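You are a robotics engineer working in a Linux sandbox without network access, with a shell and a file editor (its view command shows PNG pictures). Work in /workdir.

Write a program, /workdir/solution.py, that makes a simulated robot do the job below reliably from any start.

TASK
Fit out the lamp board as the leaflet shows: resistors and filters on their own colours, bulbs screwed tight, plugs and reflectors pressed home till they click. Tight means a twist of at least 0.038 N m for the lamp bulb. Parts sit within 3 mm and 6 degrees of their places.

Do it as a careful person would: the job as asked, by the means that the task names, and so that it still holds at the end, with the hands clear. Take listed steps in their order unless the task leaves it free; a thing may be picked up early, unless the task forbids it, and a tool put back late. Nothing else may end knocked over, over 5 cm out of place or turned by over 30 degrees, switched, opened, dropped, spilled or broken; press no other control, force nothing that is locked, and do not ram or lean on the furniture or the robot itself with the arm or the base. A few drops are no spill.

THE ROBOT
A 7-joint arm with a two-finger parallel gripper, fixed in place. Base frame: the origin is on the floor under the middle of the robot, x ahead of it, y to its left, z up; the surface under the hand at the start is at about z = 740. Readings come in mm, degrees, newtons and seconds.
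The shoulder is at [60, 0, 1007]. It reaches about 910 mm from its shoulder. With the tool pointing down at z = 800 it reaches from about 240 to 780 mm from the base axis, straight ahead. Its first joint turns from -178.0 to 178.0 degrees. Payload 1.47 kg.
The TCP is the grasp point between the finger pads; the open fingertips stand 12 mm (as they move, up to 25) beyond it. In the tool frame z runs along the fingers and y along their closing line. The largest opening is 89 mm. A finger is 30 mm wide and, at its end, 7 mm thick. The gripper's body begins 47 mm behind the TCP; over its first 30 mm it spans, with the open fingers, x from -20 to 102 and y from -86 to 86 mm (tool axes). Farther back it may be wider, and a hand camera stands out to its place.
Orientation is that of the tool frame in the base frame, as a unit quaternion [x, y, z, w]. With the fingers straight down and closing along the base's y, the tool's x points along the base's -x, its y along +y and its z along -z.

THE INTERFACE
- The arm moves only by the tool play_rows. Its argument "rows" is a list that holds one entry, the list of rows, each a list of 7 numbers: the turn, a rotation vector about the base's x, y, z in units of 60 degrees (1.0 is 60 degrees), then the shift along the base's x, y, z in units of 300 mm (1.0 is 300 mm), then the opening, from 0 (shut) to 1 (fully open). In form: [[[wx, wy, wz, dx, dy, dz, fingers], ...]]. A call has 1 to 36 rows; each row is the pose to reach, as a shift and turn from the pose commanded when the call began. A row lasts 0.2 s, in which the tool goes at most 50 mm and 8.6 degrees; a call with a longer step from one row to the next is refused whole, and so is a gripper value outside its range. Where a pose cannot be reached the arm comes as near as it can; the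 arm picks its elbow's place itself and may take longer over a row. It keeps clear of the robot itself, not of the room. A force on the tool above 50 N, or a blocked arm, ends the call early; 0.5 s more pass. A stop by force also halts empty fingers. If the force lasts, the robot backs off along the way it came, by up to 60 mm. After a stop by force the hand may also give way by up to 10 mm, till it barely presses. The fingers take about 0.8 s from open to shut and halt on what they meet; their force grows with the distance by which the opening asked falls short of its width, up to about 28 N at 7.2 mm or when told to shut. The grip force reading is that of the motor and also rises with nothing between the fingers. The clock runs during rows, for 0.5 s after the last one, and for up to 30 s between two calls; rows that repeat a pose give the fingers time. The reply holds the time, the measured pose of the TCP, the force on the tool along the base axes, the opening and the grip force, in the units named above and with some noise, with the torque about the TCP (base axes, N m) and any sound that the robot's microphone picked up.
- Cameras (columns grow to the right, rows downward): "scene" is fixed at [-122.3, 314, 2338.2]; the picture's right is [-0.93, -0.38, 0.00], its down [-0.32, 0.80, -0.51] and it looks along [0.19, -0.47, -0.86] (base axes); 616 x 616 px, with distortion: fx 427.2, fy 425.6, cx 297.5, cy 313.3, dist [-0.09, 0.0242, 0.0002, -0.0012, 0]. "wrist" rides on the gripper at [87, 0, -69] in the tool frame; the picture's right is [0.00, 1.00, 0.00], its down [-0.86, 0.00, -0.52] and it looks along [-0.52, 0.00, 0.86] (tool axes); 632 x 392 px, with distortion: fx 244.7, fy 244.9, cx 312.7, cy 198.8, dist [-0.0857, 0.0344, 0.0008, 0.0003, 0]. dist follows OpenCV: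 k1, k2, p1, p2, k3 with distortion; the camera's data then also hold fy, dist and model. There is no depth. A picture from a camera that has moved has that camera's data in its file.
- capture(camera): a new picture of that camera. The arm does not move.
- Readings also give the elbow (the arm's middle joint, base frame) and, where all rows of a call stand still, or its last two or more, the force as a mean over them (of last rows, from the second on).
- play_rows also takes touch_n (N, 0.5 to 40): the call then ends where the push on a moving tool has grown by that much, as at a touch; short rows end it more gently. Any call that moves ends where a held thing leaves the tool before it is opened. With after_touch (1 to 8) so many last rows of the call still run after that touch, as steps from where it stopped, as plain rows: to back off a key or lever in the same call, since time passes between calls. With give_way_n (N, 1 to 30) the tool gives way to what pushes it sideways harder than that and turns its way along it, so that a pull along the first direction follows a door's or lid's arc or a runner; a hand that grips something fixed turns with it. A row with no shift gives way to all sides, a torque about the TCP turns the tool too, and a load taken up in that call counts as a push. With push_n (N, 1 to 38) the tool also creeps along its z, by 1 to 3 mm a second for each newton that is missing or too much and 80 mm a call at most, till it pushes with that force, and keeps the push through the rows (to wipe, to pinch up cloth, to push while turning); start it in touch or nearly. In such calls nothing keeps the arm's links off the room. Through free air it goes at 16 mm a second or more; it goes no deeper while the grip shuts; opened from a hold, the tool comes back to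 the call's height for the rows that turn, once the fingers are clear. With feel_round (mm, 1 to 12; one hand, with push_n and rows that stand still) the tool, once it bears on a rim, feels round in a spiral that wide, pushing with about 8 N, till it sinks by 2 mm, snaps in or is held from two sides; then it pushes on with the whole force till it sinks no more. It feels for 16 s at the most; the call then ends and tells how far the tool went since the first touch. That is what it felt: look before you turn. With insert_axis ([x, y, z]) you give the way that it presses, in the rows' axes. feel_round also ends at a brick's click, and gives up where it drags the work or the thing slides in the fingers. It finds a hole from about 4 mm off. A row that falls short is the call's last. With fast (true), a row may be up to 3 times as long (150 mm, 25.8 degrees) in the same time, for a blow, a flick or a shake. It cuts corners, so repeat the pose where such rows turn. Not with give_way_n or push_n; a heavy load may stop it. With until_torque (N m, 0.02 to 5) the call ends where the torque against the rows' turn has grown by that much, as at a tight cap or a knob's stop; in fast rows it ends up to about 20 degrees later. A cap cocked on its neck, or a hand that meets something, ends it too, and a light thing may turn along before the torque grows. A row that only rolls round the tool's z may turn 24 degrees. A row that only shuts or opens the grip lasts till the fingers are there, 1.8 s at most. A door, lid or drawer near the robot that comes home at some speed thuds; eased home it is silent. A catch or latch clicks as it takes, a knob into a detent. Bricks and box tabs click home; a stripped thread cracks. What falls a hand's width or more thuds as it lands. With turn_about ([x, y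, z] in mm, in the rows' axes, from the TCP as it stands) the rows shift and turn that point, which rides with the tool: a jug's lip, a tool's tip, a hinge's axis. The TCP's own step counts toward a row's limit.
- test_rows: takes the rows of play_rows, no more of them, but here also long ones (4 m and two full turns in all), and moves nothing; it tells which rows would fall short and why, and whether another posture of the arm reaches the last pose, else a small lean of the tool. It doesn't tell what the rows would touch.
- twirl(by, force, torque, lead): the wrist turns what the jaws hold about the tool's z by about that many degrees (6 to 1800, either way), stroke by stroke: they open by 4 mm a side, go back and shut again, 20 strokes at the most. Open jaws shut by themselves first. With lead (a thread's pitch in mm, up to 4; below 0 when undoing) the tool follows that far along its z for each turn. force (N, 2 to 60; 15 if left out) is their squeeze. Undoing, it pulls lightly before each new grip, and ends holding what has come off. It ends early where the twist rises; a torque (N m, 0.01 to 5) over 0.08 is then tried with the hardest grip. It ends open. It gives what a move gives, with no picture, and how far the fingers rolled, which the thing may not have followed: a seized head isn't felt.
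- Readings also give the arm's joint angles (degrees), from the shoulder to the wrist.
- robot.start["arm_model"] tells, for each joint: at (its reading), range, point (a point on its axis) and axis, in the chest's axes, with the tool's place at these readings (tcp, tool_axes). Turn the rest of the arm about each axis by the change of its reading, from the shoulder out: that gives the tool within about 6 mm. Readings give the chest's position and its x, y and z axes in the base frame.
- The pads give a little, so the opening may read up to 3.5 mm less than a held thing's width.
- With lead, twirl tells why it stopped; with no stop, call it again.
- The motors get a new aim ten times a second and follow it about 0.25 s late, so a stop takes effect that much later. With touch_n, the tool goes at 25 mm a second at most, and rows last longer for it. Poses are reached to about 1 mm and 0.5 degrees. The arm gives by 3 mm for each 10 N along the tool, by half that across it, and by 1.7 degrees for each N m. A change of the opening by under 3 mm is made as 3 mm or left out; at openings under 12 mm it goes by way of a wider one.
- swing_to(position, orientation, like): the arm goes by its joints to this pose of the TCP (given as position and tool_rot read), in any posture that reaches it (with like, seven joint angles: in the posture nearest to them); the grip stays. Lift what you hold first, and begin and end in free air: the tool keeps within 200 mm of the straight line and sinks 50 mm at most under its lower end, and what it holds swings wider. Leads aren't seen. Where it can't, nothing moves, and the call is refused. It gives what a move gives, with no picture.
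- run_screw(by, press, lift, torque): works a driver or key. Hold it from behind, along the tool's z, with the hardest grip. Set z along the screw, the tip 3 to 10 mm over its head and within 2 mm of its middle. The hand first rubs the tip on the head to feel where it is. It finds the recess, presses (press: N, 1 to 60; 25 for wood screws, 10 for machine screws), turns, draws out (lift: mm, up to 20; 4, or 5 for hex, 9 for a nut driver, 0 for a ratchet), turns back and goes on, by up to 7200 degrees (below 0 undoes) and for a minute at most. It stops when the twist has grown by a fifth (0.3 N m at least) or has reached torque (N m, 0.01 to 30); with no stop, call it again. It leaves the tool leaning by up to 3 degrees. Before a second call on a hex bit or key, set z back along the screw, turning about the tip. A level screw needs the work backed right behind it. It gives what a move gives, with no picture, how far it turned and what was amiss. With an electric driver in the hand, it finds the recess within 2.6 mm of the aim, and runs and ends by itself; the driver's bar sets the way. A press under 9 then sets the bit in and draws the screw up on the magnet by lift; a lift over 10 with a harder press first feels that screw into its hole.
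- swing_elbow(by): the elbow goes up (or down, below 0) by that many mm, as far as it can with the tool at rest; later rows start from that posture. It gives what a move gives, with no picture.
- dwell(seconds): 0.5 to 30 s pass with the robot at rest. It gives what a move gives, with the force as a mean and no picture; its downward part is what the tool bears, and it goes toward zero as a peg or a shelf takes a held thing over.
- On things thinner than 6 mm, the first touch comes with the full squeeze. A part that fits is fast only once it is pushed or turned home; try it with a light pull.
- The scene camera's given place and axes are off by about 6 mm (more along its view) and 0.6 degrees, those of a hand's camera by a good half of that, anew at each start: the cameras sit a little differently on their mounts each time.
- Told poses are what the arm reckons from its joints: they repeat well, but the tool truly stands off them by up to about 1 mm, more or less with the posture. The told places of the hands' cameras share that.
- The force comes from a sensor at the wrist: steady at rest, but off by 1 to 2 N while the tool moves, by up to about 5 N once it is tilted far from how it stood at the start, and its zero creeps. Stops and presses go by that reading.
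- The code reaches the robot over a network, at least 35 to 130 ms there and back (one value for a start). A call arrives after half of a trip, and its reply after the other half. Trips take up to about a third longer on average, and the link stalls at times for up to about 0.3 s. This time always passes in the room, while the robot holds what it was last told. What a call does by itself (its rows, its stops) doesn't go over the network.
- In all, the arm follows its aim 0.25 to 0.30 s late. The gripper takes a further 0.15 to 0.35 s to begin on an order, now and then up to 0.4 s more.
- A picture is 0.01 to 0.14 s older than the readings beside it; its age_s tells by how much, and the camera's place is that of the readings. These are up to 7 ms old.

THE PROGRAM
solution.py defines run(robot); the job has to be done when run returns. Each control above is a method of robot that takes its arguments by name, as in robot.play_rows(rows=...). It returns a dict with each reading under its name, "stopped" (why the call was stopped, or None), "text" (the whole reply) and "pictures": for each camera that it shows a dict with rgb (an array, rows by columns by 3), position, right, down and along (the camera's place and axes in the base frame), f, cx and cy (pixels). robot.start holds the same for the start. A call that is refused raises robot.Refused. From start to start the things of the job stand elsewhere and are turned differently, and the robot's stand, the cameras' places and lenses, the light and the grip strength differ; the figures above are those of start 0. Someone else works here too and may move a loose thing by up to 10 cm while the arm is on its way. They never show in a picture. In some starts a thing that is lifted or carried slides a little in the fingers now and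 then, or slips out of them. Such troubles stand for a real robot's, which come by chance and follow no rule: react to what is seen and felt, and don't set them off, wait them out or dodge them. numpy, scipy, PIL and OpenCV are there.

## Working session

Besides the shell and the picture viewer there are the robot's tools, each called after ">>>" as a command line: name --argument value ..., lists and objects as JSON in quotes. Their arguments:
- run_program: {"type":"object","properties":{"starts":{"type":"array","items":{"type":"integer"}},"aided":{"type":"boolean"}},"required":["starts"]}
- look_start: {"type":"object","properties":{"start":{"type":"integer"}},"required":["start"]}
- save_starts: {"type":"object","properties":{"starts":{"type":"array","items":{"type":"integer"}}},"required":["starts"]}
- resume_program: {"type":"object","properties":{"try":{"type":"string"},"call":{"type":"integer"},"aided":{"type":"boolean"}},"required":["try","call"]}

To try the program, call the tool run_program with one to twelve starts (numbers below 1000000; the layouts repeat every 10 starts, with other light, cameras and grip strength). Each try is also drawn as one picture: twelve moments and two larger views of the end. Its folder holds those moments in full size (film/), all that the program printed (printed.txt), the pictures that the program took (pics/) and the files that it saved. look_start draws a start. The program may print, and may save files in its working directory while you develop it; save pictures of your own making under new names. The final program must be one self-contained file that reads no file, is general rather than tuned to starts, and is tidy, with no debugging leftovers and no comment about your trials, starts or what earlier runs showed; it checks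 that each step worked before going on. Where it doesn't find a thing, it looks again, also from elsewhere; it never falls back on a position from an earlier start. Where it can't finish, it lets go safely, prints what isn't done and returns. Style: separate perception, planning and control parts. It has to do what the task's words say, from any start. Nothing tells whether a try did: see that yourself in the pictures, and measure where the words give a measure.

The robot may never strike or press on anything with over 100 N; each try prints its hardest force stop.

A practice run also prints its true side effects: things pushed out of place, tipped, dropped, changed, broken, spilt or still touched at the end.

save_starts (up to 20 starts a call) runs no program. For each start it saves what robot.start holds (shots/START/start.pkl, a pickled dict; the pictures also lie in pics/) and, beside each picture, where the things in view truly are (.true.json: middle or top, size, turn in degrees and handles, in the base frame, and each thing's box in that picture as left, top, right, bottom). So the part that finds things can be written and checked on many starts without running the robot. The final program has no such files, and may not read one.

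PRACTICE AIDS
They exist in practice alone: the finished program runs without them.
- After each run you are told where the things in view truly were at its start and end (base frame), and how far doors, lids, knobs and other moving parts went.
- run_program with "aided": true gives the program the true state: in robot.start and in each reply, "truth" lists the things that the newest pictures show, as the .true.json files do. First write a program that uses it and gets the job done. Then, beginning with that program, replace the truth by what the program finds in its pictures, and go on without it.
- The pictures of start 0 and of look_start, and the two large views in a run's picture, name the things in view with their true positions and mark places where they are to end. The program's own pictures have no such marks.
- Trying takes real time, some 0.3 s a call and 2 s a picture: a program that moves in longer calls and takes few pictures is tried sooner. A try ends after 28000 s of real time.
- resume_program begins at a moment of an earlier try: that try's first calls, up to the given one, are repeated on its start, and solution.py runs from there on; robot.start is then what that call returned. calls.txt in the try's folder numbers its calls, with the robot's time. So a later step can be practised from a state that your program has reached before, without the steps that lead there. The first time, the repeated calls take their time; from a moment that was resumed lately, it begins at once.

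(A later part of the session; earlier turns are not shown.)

>>> run_program --starts '[3,9,19,11,12,14,15,17]' --aided true

```text
start 3: the program ran to its end; ended at 519 s after 257 calls; force stops 0; side effects: none; picture: runs/017_start3/film.png
truly, at the start (base frame, mm): lamp board middle [604.0, 7.0, 762.0], turned -87.0 degrees; red filter middle [620.0, 191.0, 769.0], turned -90.0 degrees; green filter middle [620.0, 335.0, 769.0], turned -90.0 degrees; blue filter middle [620.0, 263.0, 769.0], turned -90.0 degrees; link plug middle [555.0, -187.0, 768.0], turned -90.0 degrees; red resistor plug middle [742.0, -255.0, 748.0], turned -84.0 degrees; lamp bulb middle [610.0, 422.0, 748.0], turned -143.0 degrees; reflector tube middle [705.0, 335.0, 785.0], turned -90.0 degrees; link plug middle [565.0, -399.0, 759.0], turned -85.0 degrees; green resistor plug middle [722.0, -294.0, 748.0], turned 170.0 degrees; lamp bulb middle [488.0, 324.0, 748.0], turned -128.0 degrees; reflector tube middle [705.0, 263.0, 785.0], turned -90.0 degrees; link plug middle [488.0, -226.0, 748.0], turned -87.0 degrees; blue resistor plug middle [645.0, -187.0, 768.0], turned -90.0 degrees; reflector tube middle [705.0, 191.0, 785.0], turned -90.0 degrees; bulb rack middle [625.0, 263.0, 749.0], turned -90.0 degrees
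truly, at the end (base frame, mm): lamp board middle [604.0, 7.0, 762.0], turned -87.0 degrees; red filter middle [620.0, 191.0, 769.0], turned -90.0 degrees; green filter middle [620.0, 335.0, 769.0], turned -90.0 degrees; blue filter middle [620.0, 263.0, 769.0], turned -90.0 degrees; link plug middle [542.0, -71.0, 777.0], turned 93.0 degrees; reflector tube middle [705.0, 335.0, 785.0], turned -90.0 degrees; link plug middle [538.0, 3.0, 777.0], turned 93.0 degrees; lamp bulb middle [488.0, 324.0, 748.0], turned -128.0 degrees; reflector tube middle [705.0, 263.0, 785.0], turned -90.0 degrees; link plug middle [535.0, 78.0, 777.0], turned 93.0 degrees; blue resistor plug middle [645.0, -187.0, 768.0], turned -90.0 degrees; reflector tube middle [705.0, 191.0, 785.0], turned -90.0 degrees; plug rack middle [600.0, -247.0, 751.0], turned -90.0 degrees; bulb rack middle [625.0, 263.0, 749.0], turned -90.0 degrees; lamp board leaflet middle [884.0, -87.0, 873.0], turned -91.0 degrees
Not done []
END [519s #257]

start 9: the program ran to its end; ended at 559 s after 240 calls; force stops 0; side effects: none; picture: runs/017_start9/film.png
truly, at the start (base frame, mm): lamp board middle [599.0, 2.0, 762.0], turned 95.0 degrees; red filter middle [620.0, 191.0, 769.0], turned -90.0 degrees; green filter middle [620.0, 335.0, 769.0], turned -90.0 degrees; blue filter middle [620.0, 263.0, 769.0], turned -90.0 degrees; link plug middle [539.0, -143.0, 754.0], turned 94.0 degrees; red resistor plug middle [740.0, -282.0, 748.0], turned 172.0 degrees; lamp bulb middle [477.0, 255.0, 748.0], turned 103.0 degrees; reflector tube middle [705.0, 335.0, 785.0], turned -90.0 degrees; link plug middle [555.0, -247.0, 768.0], turned -90.0 degrees; green resistor plug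 middle [619.0, -380.0, 748.0], turned 33.0 degrees; reflector tube middle [705.0, 263.0, 785.0], turned -90.0 degrees; link plug middle [482.0, -284.0, 748.0], turned 24.0 degrees; blue resistor plug middle [715.0, -175.0, 748.0], turned -6.0 degrees; reflector tube middle [705.0, 191.0, 785.0], turned -90.0 degrees; plug rack middle [600.0, -247.0, 751.0], turned -90.0 degrees
truly, at the end (base frame, mm): lamp board middle [600.0, 2.0, 762.0], turned 95.0 degrees; red filter middle [620.0, 191.0, 769.0], turned -90.0 degrees; green filter middle [620.0, 335.0, 769.0], turned -90.0 degrees; blue filter middle [620.0, 263.0, 769.0], turned -90.0 degrees; link plug middle [539.0, -143.0, 755.0], turned 95.0 degrees; red resistor plug middle [740.0, -282.0, 748.0], turned 172.0 degrees; lamp bulb middle [551.0, -78.0, 798.0], turned -99.0 degrees; reflector tube middle [384.0, 180.0, 766.0], turned 48.0 degrees; link plug middle [555.0, -247.0, 768.0], turned -90.0 degrees; green resistor plug middle [619.0, -380.0, 748.0], turned 33.0 degrees; lamp bulb middle [537.0, 71.0, 798.0], turned 171.0 degrees; reflector tube middle [675.0, 270.0, 785.0], turned -88.0 degrees; link plug middle [482.0, -284.0, 748.0], turned 24.0 degrees; blue resistor plug middle [715.0, -175.0, 748.0], turned -6.0 degrees; lamp bulb middle [544.0, -3.0, 798.0], turned 139.0 degrees; reflector tube middle [705.0, 191.0, 785.0], turned -90.0 degrees
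Not done []
END [559s #240]

start 19: the program ran to its end; ended at 437 s after 228 calls; force stops 0; side effects: none; picture: runs/017_start19/film.png
truly, at the start (base frame, mm): lamp board middle [599.0, 2.0, 762.0], turned 95.0 degrees; red filter middle [620.0, 191.0, 769.0], turned -90.0 degrees; green filter middle [620.0, 335.0, 769.0], turned -90.0 degrees; blue filter middle [620.0, 263.0, 769.0], turned -90.0 degrees; link plug middle [539.0, -143.0, 754.0], turned 94.0 degrees; red resistor plug middle [740.0, -282.0, 748.0], turned 172.0 degrees; lamp bulb middle [477.0, 255.0, 748.0], turned 103.0 degrees; reflector tube middle [705.0, 335.0, 785.0], turned -90.0 degrees; link plug middle [555.0, -247.0, 768.0], turned -90.0 degrees; green resistor plug middle [619.0, -380.0, 748.0], turned 33.0 degrees; lamp bulb middle [532.0, 392.0, 748.0], turned -141.0 degrees; reflector tube middle [705.0, 263.0, 785.0], turned -90.0 degrees; link plug middle [482.0, -284.0, 748.0], turned 24.0 degrees; blue resistor plug middle [715.0, -175.0, 748.0], turned -6.0 degrees; reflector tube middle [705.0, 191.0, 785.0], turned -90.0 degrees; plug rack middle [600.0, -247.0, 751.0], turned -90.0 degrees
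truly, at the end (base frame, mm): lamp board middle [599.0, 2.0, 762.0], turned 95.0 degrees; red filter middle [620.0, 191.0, 769.0], turned -90.0 degrees; green filter middle [620.0, 335.0, 769.0], turned -90.0 degrees; blue filter middle [620.0, 263.0, 769.0], turned -90.0 degrees; link plug middle [539.0, -143.0, 754.0], turned 95.0 degrees; red resistor plug middle [740.0, -282.0, 748.0], turned 172.0 degrees; lamp bulb middle [477.0, 255.0, 748.0], turned 103.0 degrees; reflector tube middle [705.0, 335.0, 785.0], turned -90.0 degrees; link plug middle [664.0, 8.0, 777.0], turned -85.0 degrees; green resistor plug middle [619.0, -380.0, 748.0], turned 33.0 degrees; lamp bulb middle [532.0, 392.0, 748.0], turned -141.0 degrees; reflector tube middle [705.0, 263.0, 785.0], turned -90.0 degrees; link plug middle [671.0, -67.0, 777.0], turned -85.0 degrees; blue resistor plug middle [715.0, -175.0, 748.0], turned -6.0 degrees; lamp bulb middle [767.0, 345.0, 748.0], turned 7.0 degrees; reflector tube middle [705.0, 191.0, 785.0], turned -90.0 degrees
Not done ['link of the blue lamp']
END [437s #228]

start 11: the program ran to its end; ended at 494 s after 230 calls; force stops 0; side effects: none; picture: runs/017_start11/film.png
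truly, at the start (base frame, mm): lamp board middle [589.0, -57.0, 762.0], turned -89.0 degrees; red filter middle [620.0, 141.0, 769.0], turned -90.0 degrees; green filter middle [620.0, 285.0, 769.0], turned -90.0 degrees; blue filter middle [620.0, 213.0, 769.0], turned -90.0 degrees; link plug middle [482.0, -285.0, 748.0], turned -99.0 degrees; red resistor plug middle [713.0, -329.0, 748.0], turned -118.0 degrees; lamp bulb middle [496.0, 366.0, 748.0], turned 149.0 degrees; reflector tube middle [705.0, 285.0, 785.0], turned -90.0 degrees; link plug middle [480.0, -222.0, 748.0], turned 120.0 degrees; green resistor plug middle [730.0, -379.0, 748.0], turned 176.0 degrees; lamp bulb middle [623.0, 380.0, 748.0], turned 109.0 degrees; reflector tube middle [705.0, 213.0, 785.0], turned -90.0 degrees; link plug middle [619.0, -410.0, 748.0], turned -103.0 degrees; blue resistor plug middle [523.0, -406.0, 748.0], turned 173.0 degrees; lamp bulb middle [587.0, 94.0, 748.0], turned -2.0 degrees; reflector tube middle [705.0, 141.0, 785.0], turned -90.0 degrees
truly, at the end (base frame, mm): lamp board middle [589.0, -57.0, 762.0], turned -89.0 degrees; red filter middle [578.0, 150.0, 769.0], turned -152.0 degrees; green filter middle [721.0, -88.0, 751.0], turned -12.0 degrees; blue filter middle [614.0, 242.0, 769.0], turned -99.0 degrees; link plug middle [525.0, -121.0, 780.0], turned 2.0 degrees; red resistor plug middle [713.0, -329.0, 748.0], turned -118.0 degrees; lamp bulb middle [648.0, -11.0, 780.0], turned 90.0 degrees; reflector tube middle [622.0, 163.0, 785.0], turned -93.0 degrees; link plug middle [480.0, -222.0, 748.0], turned 120.0 degrees; green resistor plug middle [730.0, -379.0, 748.0], turned 176.0 degrees; reflector tube middle [659.0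, 91.0, 777.0], turned 32.0 degrees; link plug middle [619.0, -410.0, 748.0], turned -103.0 degrees; blue resistor plug middle [523.0, -406.0, 748.0], turned 173.0 degrees; reflector tube middle [758.0, -135.0, 762.0], turned 4.0 degrees; lamp board leaflet middle [872.0, 58.0, 873.0], turned -86.0 degrees; plug rack middle [600.0, -297.0, 751.0], turned -90.0 degrees
Not done 
END [494s #230]

start 12: the program ran to its end; ended at 515 s after 232 calls; force stops 0; side effects: none; picture: runs/017_start12/film.png
truly, at the start (base frame, mm): lamp board middle [575.0, 44.0, 762.0], turned -85.0 degrees; red filter middle [620.0, 241.0, 769.0], turned -90.0 degrees; green filter middle [620.0, 385.0, 769.0], turned -90.0 degrees; blue filter middle [620.0, 313.0, 769.0], turned -90.0 degrees; link plug middle [529.0, -310.0, 748.0], turned -170.0 degrees; red resistor plug middle [645.0, -197.0, 768.0], turned -90.0 degrees; lamp bulb middle [492.0, 438.0, 748.0], turned -172.0 degrees; reflector tube middle [705.0, 385.0, 785.0], turned -90.0 degrees; link plug middle [555.0, -197.0, 768.0], turned -90.0 degrees; green resistor plug middle [722.0, -185.0, 748.0], turned -10.0 degrees; lamp bulb middle [548.0, 460.0, 748.0], turned 73.0 degrees; reflector tube middle [705.0, 313.0, 785.0], turned -90.0 degrees; link plug middle [555.0, -257.0, 768.0], turned -90.0 degrees; blue resistor plug middle [585.0, -309.0, 748.0], turned 75.0 degrees; lamp bulb middle [788.0, 348.0, 748.0], turned 139.0 degrees; reflector tube middle [705.0, 241.0, 785.0], turned -90.0 degrees
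truly, at the end (base frame, mm): lamp board middle [575.0, 44.0, 762.0], turned -85.0 degrees; red filter middle [643.0, 86.0, 782.0], turned -37.0 degrees; green filter middle [573.0, -46.0, 782.0], turned -87.0 degrees; blue filter middle [603.0, 158.0, 783.0], turned 145.0 degrees; link plug middle [512.0, -163.0, 771.0], turned -156.0 degrees; red resistor plug middle [645.0, -197.0, 768.0], turned -90.0 degrees; lamp bulb middle [502.0, 531.0, 748.0], turned -71.0 degrees; reflector tube middle [705.0, 385.0, 785.0], turned -90.0 degrees; link plug middle [555.0, -197.0, 768.0], turned -90.0 degrees; green resistor plug middle [722.0, -185.0, 748.0], turned -10.0 degrees; lamp bulb middle [397.0, -1.0, 748.0], turned -27.0 degrees; reflector tube middle [650.0, 197.0, 780.0], turned -108.0 degrees; link plug middle [555.0, -257.0, 768.0], turned -90.0 degrees; blue resistor plug middle [585.0, -309.0, 748.0], turned 75.0 degrees; lamp bulb middle [788.0, 348.0, 748.0], turned 139.0 degrees; reflector tube middle [669.0, 31.0, 794.0], turned -17.0 degrees
Not done 
END [515s #232]

start 14: the program ran to its end; ended at 499 s after 228 calls; force stops 0; side effects: none; picture: runs/017_start14/film.png
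truly, at the start (base frame, mm): lamp board middle [655.0, 1.0, 762.0], turned 178.0 degrees; red filter middle [620.0, 191.0, 769.0], turned -90.0 degrees; green filter middle [620.0, 335.0, 769.0], turned -90.0 degrees; blue filter middle [620.0, 263.0, 769.0], turned -90.0 degrees; link plug middle [578.0, -358.0, 748.0], turned 9.0 degrees; red resistor plug middle [734.0, -286.0, 748.0], turned -107.0 degrees; lamp bulb middle [564.0, 411.0, 748.0], turned -18.0 degrees; reflector tube middle [705.0, 335.0, 785.0], turned -90.0 degrees; link plug middle [555.0, -247.0, 768.0], turned -90.0 degrees; green resistor plug middle [723.0, -204.0, 748.0], turned -10.0 degrees; lamp bulb middle [491.0, 286.0, 748.0], turned 68.0 degrees; reflector tube middle [705.0, 263.0, 785.0], turned -90.0 degrees; link plug middle [679.0, -357.0, 748.0], turned 166.0 degrees; lamp bulb middle [540.0, 191.0, 768.0], turned -90.0 degrees; reflector tube middle [705.0, 191.0, 785.0], turned -90.0 degrees; bulb rack middle [625.0, 263.0, 749.0], turned -90.0 degrees
truly, at the end (base frame, mm): lamp board middle [655.0, 1.0, 762.0], turned 178.0 degrees; red filter middle [594.0, 69.0, 782.0], turned -91.0 degrees; green filter middle [678.0, 129.0, 751.0], turned -38.0 degrees; blue filter middle [604.0, -12.0, 794.0], turned 143.0 degrees; link plug middle [578.0, -358.0, 748.0], turned 9.0 degrees; lamp bulb middle [564.0, 411.0, 748.0], turned -18.0 degrees; reflector tube middle [705.0, 335.0, 785.0], turned -90.0 degrees; link plug middle [677.0, 41.0, 780.0], turned -140.0 degrees; green resistor plug middle [723.0, -204.0, 748.0], turned -10.0 degrees; reflector tube middle [723.0, 38.0, 798.0], turned -85.0 degrees; blue resistor plug middle [667.0, -138.0, 748.0], turned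 178.0 degrees; lamp bulb middle [626.0, -5.0, 780.0], turned -126.0 degrees; reflector tube middle [675.0, 190.0, 785.0], turned -93.0 degrees; bulb rack middle [625.0, 263.0, 749.0], turned -90.0 degrees; lamp board leaflet middle [915.0, 64.0, 873.0], turned -89.0 degrees; plug rack middle [600.0, -247.0, 751.0], turned -90.0 degrees
Not done 
END [499s #228]

start 15: the program ran to its end; ended at 550 s after 257 calls; force stops 0; side effects: lb filter blue on the floor; picture: runs/017_start15/film.png
truly, at the start (base frame, mm): lamp board middle [642.0, -99.0, 762.0], turned 88.0 degrees; red filter middle [620.0, 91.0, 769.0], turned -90.0 degrees; green filter middle [620.0, 235.0, 769.0], turned -90.0 degrees; blue filter middle [620.0, 163.0, 769.0], turned -90.0 degrees; link plug middle [487.0, -279.0, 748.0], turned -79.0 degrees; red resistor plug middle [696.0, -441.0, 748.0], turned 124.0 degrees; lamp bulb middle [492.0, 268.0, 748.0], turned 48.0 degrees; reflector tube middle [705.0, 235.0, 785.0], turned -90.0 degrees; link plug middle [556.0, -318.0, 768.0], turned -102.0 degrees; green resistor plug middle [720.0, -318.0, 748.0], turned 88.0 degrees; lamp bulb middle [543.0, 290.0, 748.0], turned 178.0 degrees; reflector tube middle [705.0, 163.0, 785.0], turned -90.0 degrees; link plug middle [560.0, -444.0, 748.0], turned 131.0 degrees; blue resistor plug middle [656.0, -278.0, 768.0], turned -102.0 degrees; reflector tube middle [705.0, 91.0, 785.0], turned -90.0 degrees; plug rack middle [600.0, -327.0, 751.0], turned -102.0 degrees
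truly, at the end (base frame, mm): lamp board middle [642.0, -99.0, 762.0], turned 88.0 degrees; red filter middle [481.0, 55.0, 751.0], turned 26.0 degrees; green filter middle [598.0, 35.0, 773.0], turned -100.0 degrees; link plug middle [692.0, -119.0, 780.0], turned 124.0 degrees; red resistor plug middle [696.0, -441.0, 748.0], turned 124.0 degrees; lamp bulb middle [567.0, 38.0, 748.0], turned 86.0 degrees; reflector tube middle [627.0, -23.0, 798.0], turned -98.0 degrees; link plug middle [556.0, -318.0, 768.0], turned -102.0 degrees; green resistor plug middle [720.0, -318.0, 748.0], turned 88.0 degrees; lamp bulb middle [500.0, -78.0, 748.0], turned 164.0 degrees; reflector tube middle [608.0, -253.0, 785.0], turned 144.0 degrees; link plug middle [560.0, -444.0, 748.0], turned 131.0 degrees; blue resistor plug middle [657.0, -279.0, 768.0], turned -102.0 degrees; lamp bulb middle [772.0, 155.0, 748.0], turned -110.0 degrees; reflector tube middle [640.0, -79.0, 794.0], turned 28.0 degrees; lamp board leaflet middle [874.0, -136.0, 873.0], turned -87.0 degrees
Not done 
END [550s #257]

start 17: the program ran to its end; ended at 479 s after 229 calls; force stops 0; side effects: none; picture: runs/017_start17/film.png
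truly, at the start (base frame, mm): lamp board middle [639.0, -93.0, 762.0], turned -177.0 degrees; red filter middle [620.0, 91.0, 769.0], turned -90.0 degrees; green filter middle [620.0, 235.0, 769.0], turned -90.0 degrees; blue filter middle [620.0, 163.0, 769.0], turned -90.0 degrees; link plug middle [500.0, -457.0, 748.0], turned -116.0 degrees; red resistor plug middle [729.0, -351.0, 748.0], turned -66.0 degrees; lamp bulb middle [632.0, 284.0, 748.0], turned -174.0 degrees; reflector tube middle [705.0, 235.0, 785.0], turned -90.0 degrees; link plug middle [555.0, -347.0, 768.0], turned -90.0 degrees; green resistor plug middle [712.0, -400.0, 748.0], turned -94.0 degrees; lamp bulb middle [554.0, 288.0, 748.0], turned 1.0 degrees; reflector tube middle [705.0, 163.0, 785.0], turned -90.0 degrees; link plug middle [485.0, -385.0, 748.0], turned -96.0 degrees; blue resistor plug middle [722.0, -238.0, 748.0], turned -129.0 degrees; lamp bulb middle [787.0, 198.0, 748.0], turned 143.0 degrees; reflector tube middle [705.0, 91.0, 785.0], turned -90.0 degrees
truly, at the end (base frame, mm): lamp board middle [639.0, -93.0, 762.0], turned -177.0 degrees; red filter middle [630.0, 82.0, 769.0], turned -83.0 degrees; green filter middle [583.0, 113.0, 769.0], turned -52.0 degrees; blue filter middle [583.0, -81.0, 783.0], turned -162.0 degrees; link plug middle [558.0, -123.0, 780.0], turned -92.0 degrees; red resistor plug middle [729.0, -351.0, 748.0], turned -66.0 degrees; lamp bulb middle [451.0, -175.0, 748.0], turned -71.0 degrees; reflector tube middle [691.0, 96.0, 785.0], turned -85.0 degrees; link plug middle [555.0, -347.0, 768.0], turned -90.0 degrees; green resistor plug middle [712.0, -400.0, 748.0], turned -94.0 degrees; lamp bulb middle [696.0, -92.0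, 780.0], turned -144.0 degrees; reflector tube middle [657.0, 33.0, 776.0], turned -101.0 degrees; link plug middle [485.0, -385.0, 748.0], turned -96.0 degrees; blue resistor plug middle [722.0, -238.0, 748.0], turned -129.0 degrees; lamp bulb middle [787.0, 198.0, 748.0], turned 143.0 degrees; reflector tube middle [738.0, 34.0, 770.0], turned -85.0 degrees
Not done 
END [479s #229]
```

```bash
cd /workdir; for s in 11 12 14 15 17; do echo == $s; grep -aE "^drop|LANDED|TROUBLE|HEARD" runs/017_start$s/log.txt | sed -E 's/\(J3 [^)]*\) ?//g' | cut -c1-100 | grep -v ^drop; done; echo; sed -E 's/\(J3 [^)]*\) ?//g; s/array//g' runs/017_start19/log.txt | cut -c1-170 | tail -12; sed -E 's/\(J3 [^)]*\) ?//g; s/array//g' runs/017_start9/log.txt | cut -c1-150 | tail -14
```

```text
== 11
  pick c2.6 w44 L-20>-20 p3/6 to[644.  18. 832.]   MOVED blue filter   TROUBLE [126s #56] the blue f
LANDED blue filter [614.0, 242.0, 769.0] 0 [759.0, 780.0]
LANDED red filter [578.0, 150.0, 769.0] 0 [759.0, 780.0]
LANDED reflector tube [622.0, 163.0, 785.0] 0 [759.0, 811.0]
LANDED lamp bulb [644.0, -19.0, 780.0] 90 [770.0, 790.0]
LANDED reflector tube [644.0, 95.0, 780.0] 101 [744.0, 815.0]
   HEARD thud [317s #147]
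  pick c4.4 w38 L0>-15 p3/6 to[385.  60. 750.]   TROUBLE [348s #161] the fingers met something over 
LANDED link plug [525.0, -121.0, 780.0] 90 [772.0, 788.0]
LANDED reflector tube [659.0, 91.0, 777.0] 115 [739.0, 816.0]
LANDED reflector tube [758.0, -135.0, 762.0] 90 [732.0, 792.0]
LANDED green filter [721.0, -88.0, 751.0] 180 [740.0, 761.0]
== 12
  pick c0.4 w44 L-20>-20 p6/6 to[624. 124. 800.]   MOVED white reflector   TROUBLE [95s #35] the whi
   HEARD thud [134s #56]
  pick c2.4 w38 L-5>-5 p6/6 to[385. 180. 750.]   TROUBLE [169s #72] the fingers shut beside the whit
LANDED lamp bulb [502.0, 531.0, 748.0] 90 [738.0, 758.0]
LANDED reflector tube [650.0, 197.0, 780.0] 63 [746.0, 815.0]
LANDED red filter [643.0, 85.0, 782.0] 0 [772.0, 793.0]
   HEARD thud [313s #142]
LANDED link plug [512.0, -163.0, 771.0] 90 [763.0, 779.0]
LANDED reflector tube [669.0, 31.0, 794.0] 91 [763.0, 825.0]
LANDED blue filter [603.0, 158.0, 783.0] 180 [772.0, 793.0]
LANDED green filter [573.0, -46.0, 782.0] 0 [772.0, 793.0]
LANDED lamp bulb [397.0, -1.0, 748.0] 90 [737.0, 759.0]
== 14
  pick c0.1 w44 L0>-0 p6/6 to[655. -56. 800.]   MOVED white reflector   TROUBLE [90s #34] the white 
  pick c0.2 w44 L-10>-10 p6/6 to[580. -53. 800.]   MOVED white reflector   TROUBLE [104s #41] the wh
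   HEARD thud, thud [173s #70]
LANDED reflector tube [675.0, 190.0, 785.0] 0 [759.0, 811.0]
LANDED blue filter [605.0, -12.0, 794.0] 90 [768.0, 820.0]
LANDED lamp bulb [379.0, 83.0, 748.0] 90 [738.0, 758.0]
   HEARD thud [290s #128]
LANDED reflector tube [723.0, 38.0, 798.0] 0 [772.0, 824.0]
LANDED red filter [594.0, 69.0, 782.0] 0 [772.0, 793.0]
LANDED lamp bulb [626.0, -5.0, 780.0] 90 [769.0, 790.0]
LANDED green filter [678.0, 129.0, 751.0] 180 [740.0, 761.0]
LANDED link plug [677.0, 41.0, 780.0] 90 [772.0, 788.0]
== 15
   HEARD thud [182s #80]
LANDED reflector tube [627.0, -22.0, 798.0] 0 [772.0, 824.0]
LANDED reflector tube [633.0, -85.0, 794.0] 90 [764.0, 824.0]
LANDED lamp bulb [567.0, 44.0, 748.0] 90 [738.0, 757.0]
LANDED red filter [481.0, 55.0, 751.0] 180 [740.0, 761.0]
   HEARD thud, thud [336s #157]
   HEARD thud [370s #174]
   HEARD thud [413s #195]
LANDED reflector tube [640.0, -79.0, 794.0] 90 [768.0, 819.0]
LANDED lamp bulb [567.0, 38.0, 748.0] 90 [739.0, 757.0]
LANDED green filter [598.0, 35.0, 773.0] 52 [748.0, 798.0]
LANDED reflector tube [608.0, -253.0, 785.0] 90 [754.0, 816.0]
LANDED lamp bulb [500.0, -78.0, 748.0] 90 [740.0, 756.0]
LANDED link plug [692.0, -119.0, 780.0] 90 [772.0, 788.0]
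LANDED blue filter [412.0, 6.0, 11.0] 180 [0.0, 21.0]
  TROUBLE [547s #254] the blue filter cannot be looked at
== 17
LANDED red filter [630.0, 82.0, 769.0] 0 [759.0, 780.0]
LANDED green filter [584.0, 114.0, 769.0] 0 [759.0, 780.0]
LANDED reflector tube [657.0, 33.0, 776.0] 42 [740.0, 812.0]
LANDED lamp bulb [696.0, -92.0, 780.0] 90 [771.0, 789.0]
LANDED reflector tube [738.0, 35.0, 771.0] 85 [741.0, 800.0]
LANDED reflector tube [691.0, 96.0, 785.0] 0 [759.0, 811.0]
LANDED link plug [558.0, -123.0, 780.0] 90 [772.0, 788.0]
LANDED lamp bulb [451.0, -175.0, 748.0] 90 [737.0, 759.0]
LANDED blue filter [583.0, -81.0, 783.0] 180 [772.0, 793.0]

ex [86s #32] black plug [ 477. -288.  748.] t90 m0.62 true[-0.9  0.9 -0.1] t90  14
  pick c4.4 w34 L60>-30 p6/6 to[672. -68. 790.] gap 34.1
  held true[ 0.2  0.5 -0. ] t1 -0.0 -2.1 p-8.1 
  top5.7   snap@23N   DONE link of the red lamp [187s #88]
ex [201s #94] black plug [ 556. -248.  774.] t0 m0.83 true[-0.9  0.5  0.1] t0  14
  pick c1.2 w34 L0>0 p4/6 to[665.   7. 790.] gap 34.1
  held true[0.2 0.5 0.1] t0 0.2 -1.9 p-7.8 
  top5.8   snap@20N   DONE link of the green lamp [286s #146]
SEARCH [325s #169] 14 [('white bulb', ([758., 343., 773.])), ('white bulb', ([535., 393., 748.]))]
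SEARCH [430s #226] 14 [('white bulb', ([758., 343., 773.])), ('white bulb', ([535., 393., 748.]))]
Not done ['link of the blue lamp']
END [437s #228]
  DONE bulb of the blue lamp [320s #145]
ex [332s #149] white bulb [765. 343. 748.] t90 m0.57 true[ 6.6  3.7 -0.2] t90  14
ex [361s #154] white reflector [707. 334. 785.] t0 m0.58 true[-1.6  0.9 -0.2] t0  14
  pick c0.9 w44 L-10>-10 p6/6 to[385. 180. 768.] gap 43.5
ex [411s #170] white bulb [766. 343. 748.] t90 m0.56 true[-3.5  1.7 -0.2] t90  14
  PUSH [758.4 362.3 771.7] [771.8 325.7 771.7]
ex [438s #181] white bulb [775. 295. 748.] t90 m0.66 true[-2.1 -0.3 -0.2] t90  14
  pick c3.3 w16 L20>20 p6/6 to[385. -60. 750.] gap 15.7
ex [479s #198] white bulb [393. -61. 748.] t90 m0.87 true[-0.8  0.4 -0.2] t90  14
  pick c4.2 w16 L40>-50 p6/6 to[545.  -4. 802.] gap 15.1
  held true[ 0.5 -0.4 -0.3] t1 0.8 -2.2 p-4.5 
  DONE bulb of the green lamp [556s #238]
Not done []
END [559s #240]
```

```bash
cd /workdir; wc -l dev/src/*.py; ls dev; ls runs
```

```text
   113 dev/src/00_head.py
   173 dev/src/10_kit.py
   150 dev/src/20_view.py
   111 dev/src/22_fit.py
   121 dev/src/24_find.py
   257 dev/src/26_parts.py
    72 dev/src/30_kin.py
    85 dev/src/32_relief.py
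   264 dev/src/34_plan.py
   146 dev/src/40_arm.py
   365 dev/src/50_bench.py
   268 dev/src/60_job.py
  2125 total
a.png
anom.sh
b.png
ba3.pkl
ba4.pkl
base.py
board.npy
build.py
c.png
cache.py
cam.py
collect.py
core0.py
data.py
dd.py
e1.py
e2.py
ed.py
exp.py
exp8.py
kin.py
lib.py
list_truth.py
log.py
p1.py
p2.py
p3.py
p4.py
p5.py
pp.py
q1.py
q2.py
q3.py
q4.py
q5.py
r1.py
r2.pkl
r2.py
r3.py
r4.py
rv.py
scenes.pkl
scenes.py
sheet.py
sheet2.py
src
src_v1
t1.py
t2.py
w_a.png
w_b.png
which.py
002_start1
003_start1
004_start1
005_start1
006_start1
007_start1
008_start1
009_start1
010_start1
011_start1
012_start0
013_start1
013_start10
013_start2
013_start3
013_start4
013_start5
013_start6
013_start7
013_start8
013_start9
014_start2
014_start3
014_start5
015_start1
015_start2
015_start5
016_start0
016_start3
016_start4
016_start6
016_start7
016_start8
016_start9
017_start11
017_start12
017_start14
017_start15
017_start17
017_start19
017_start3
017_start9
```

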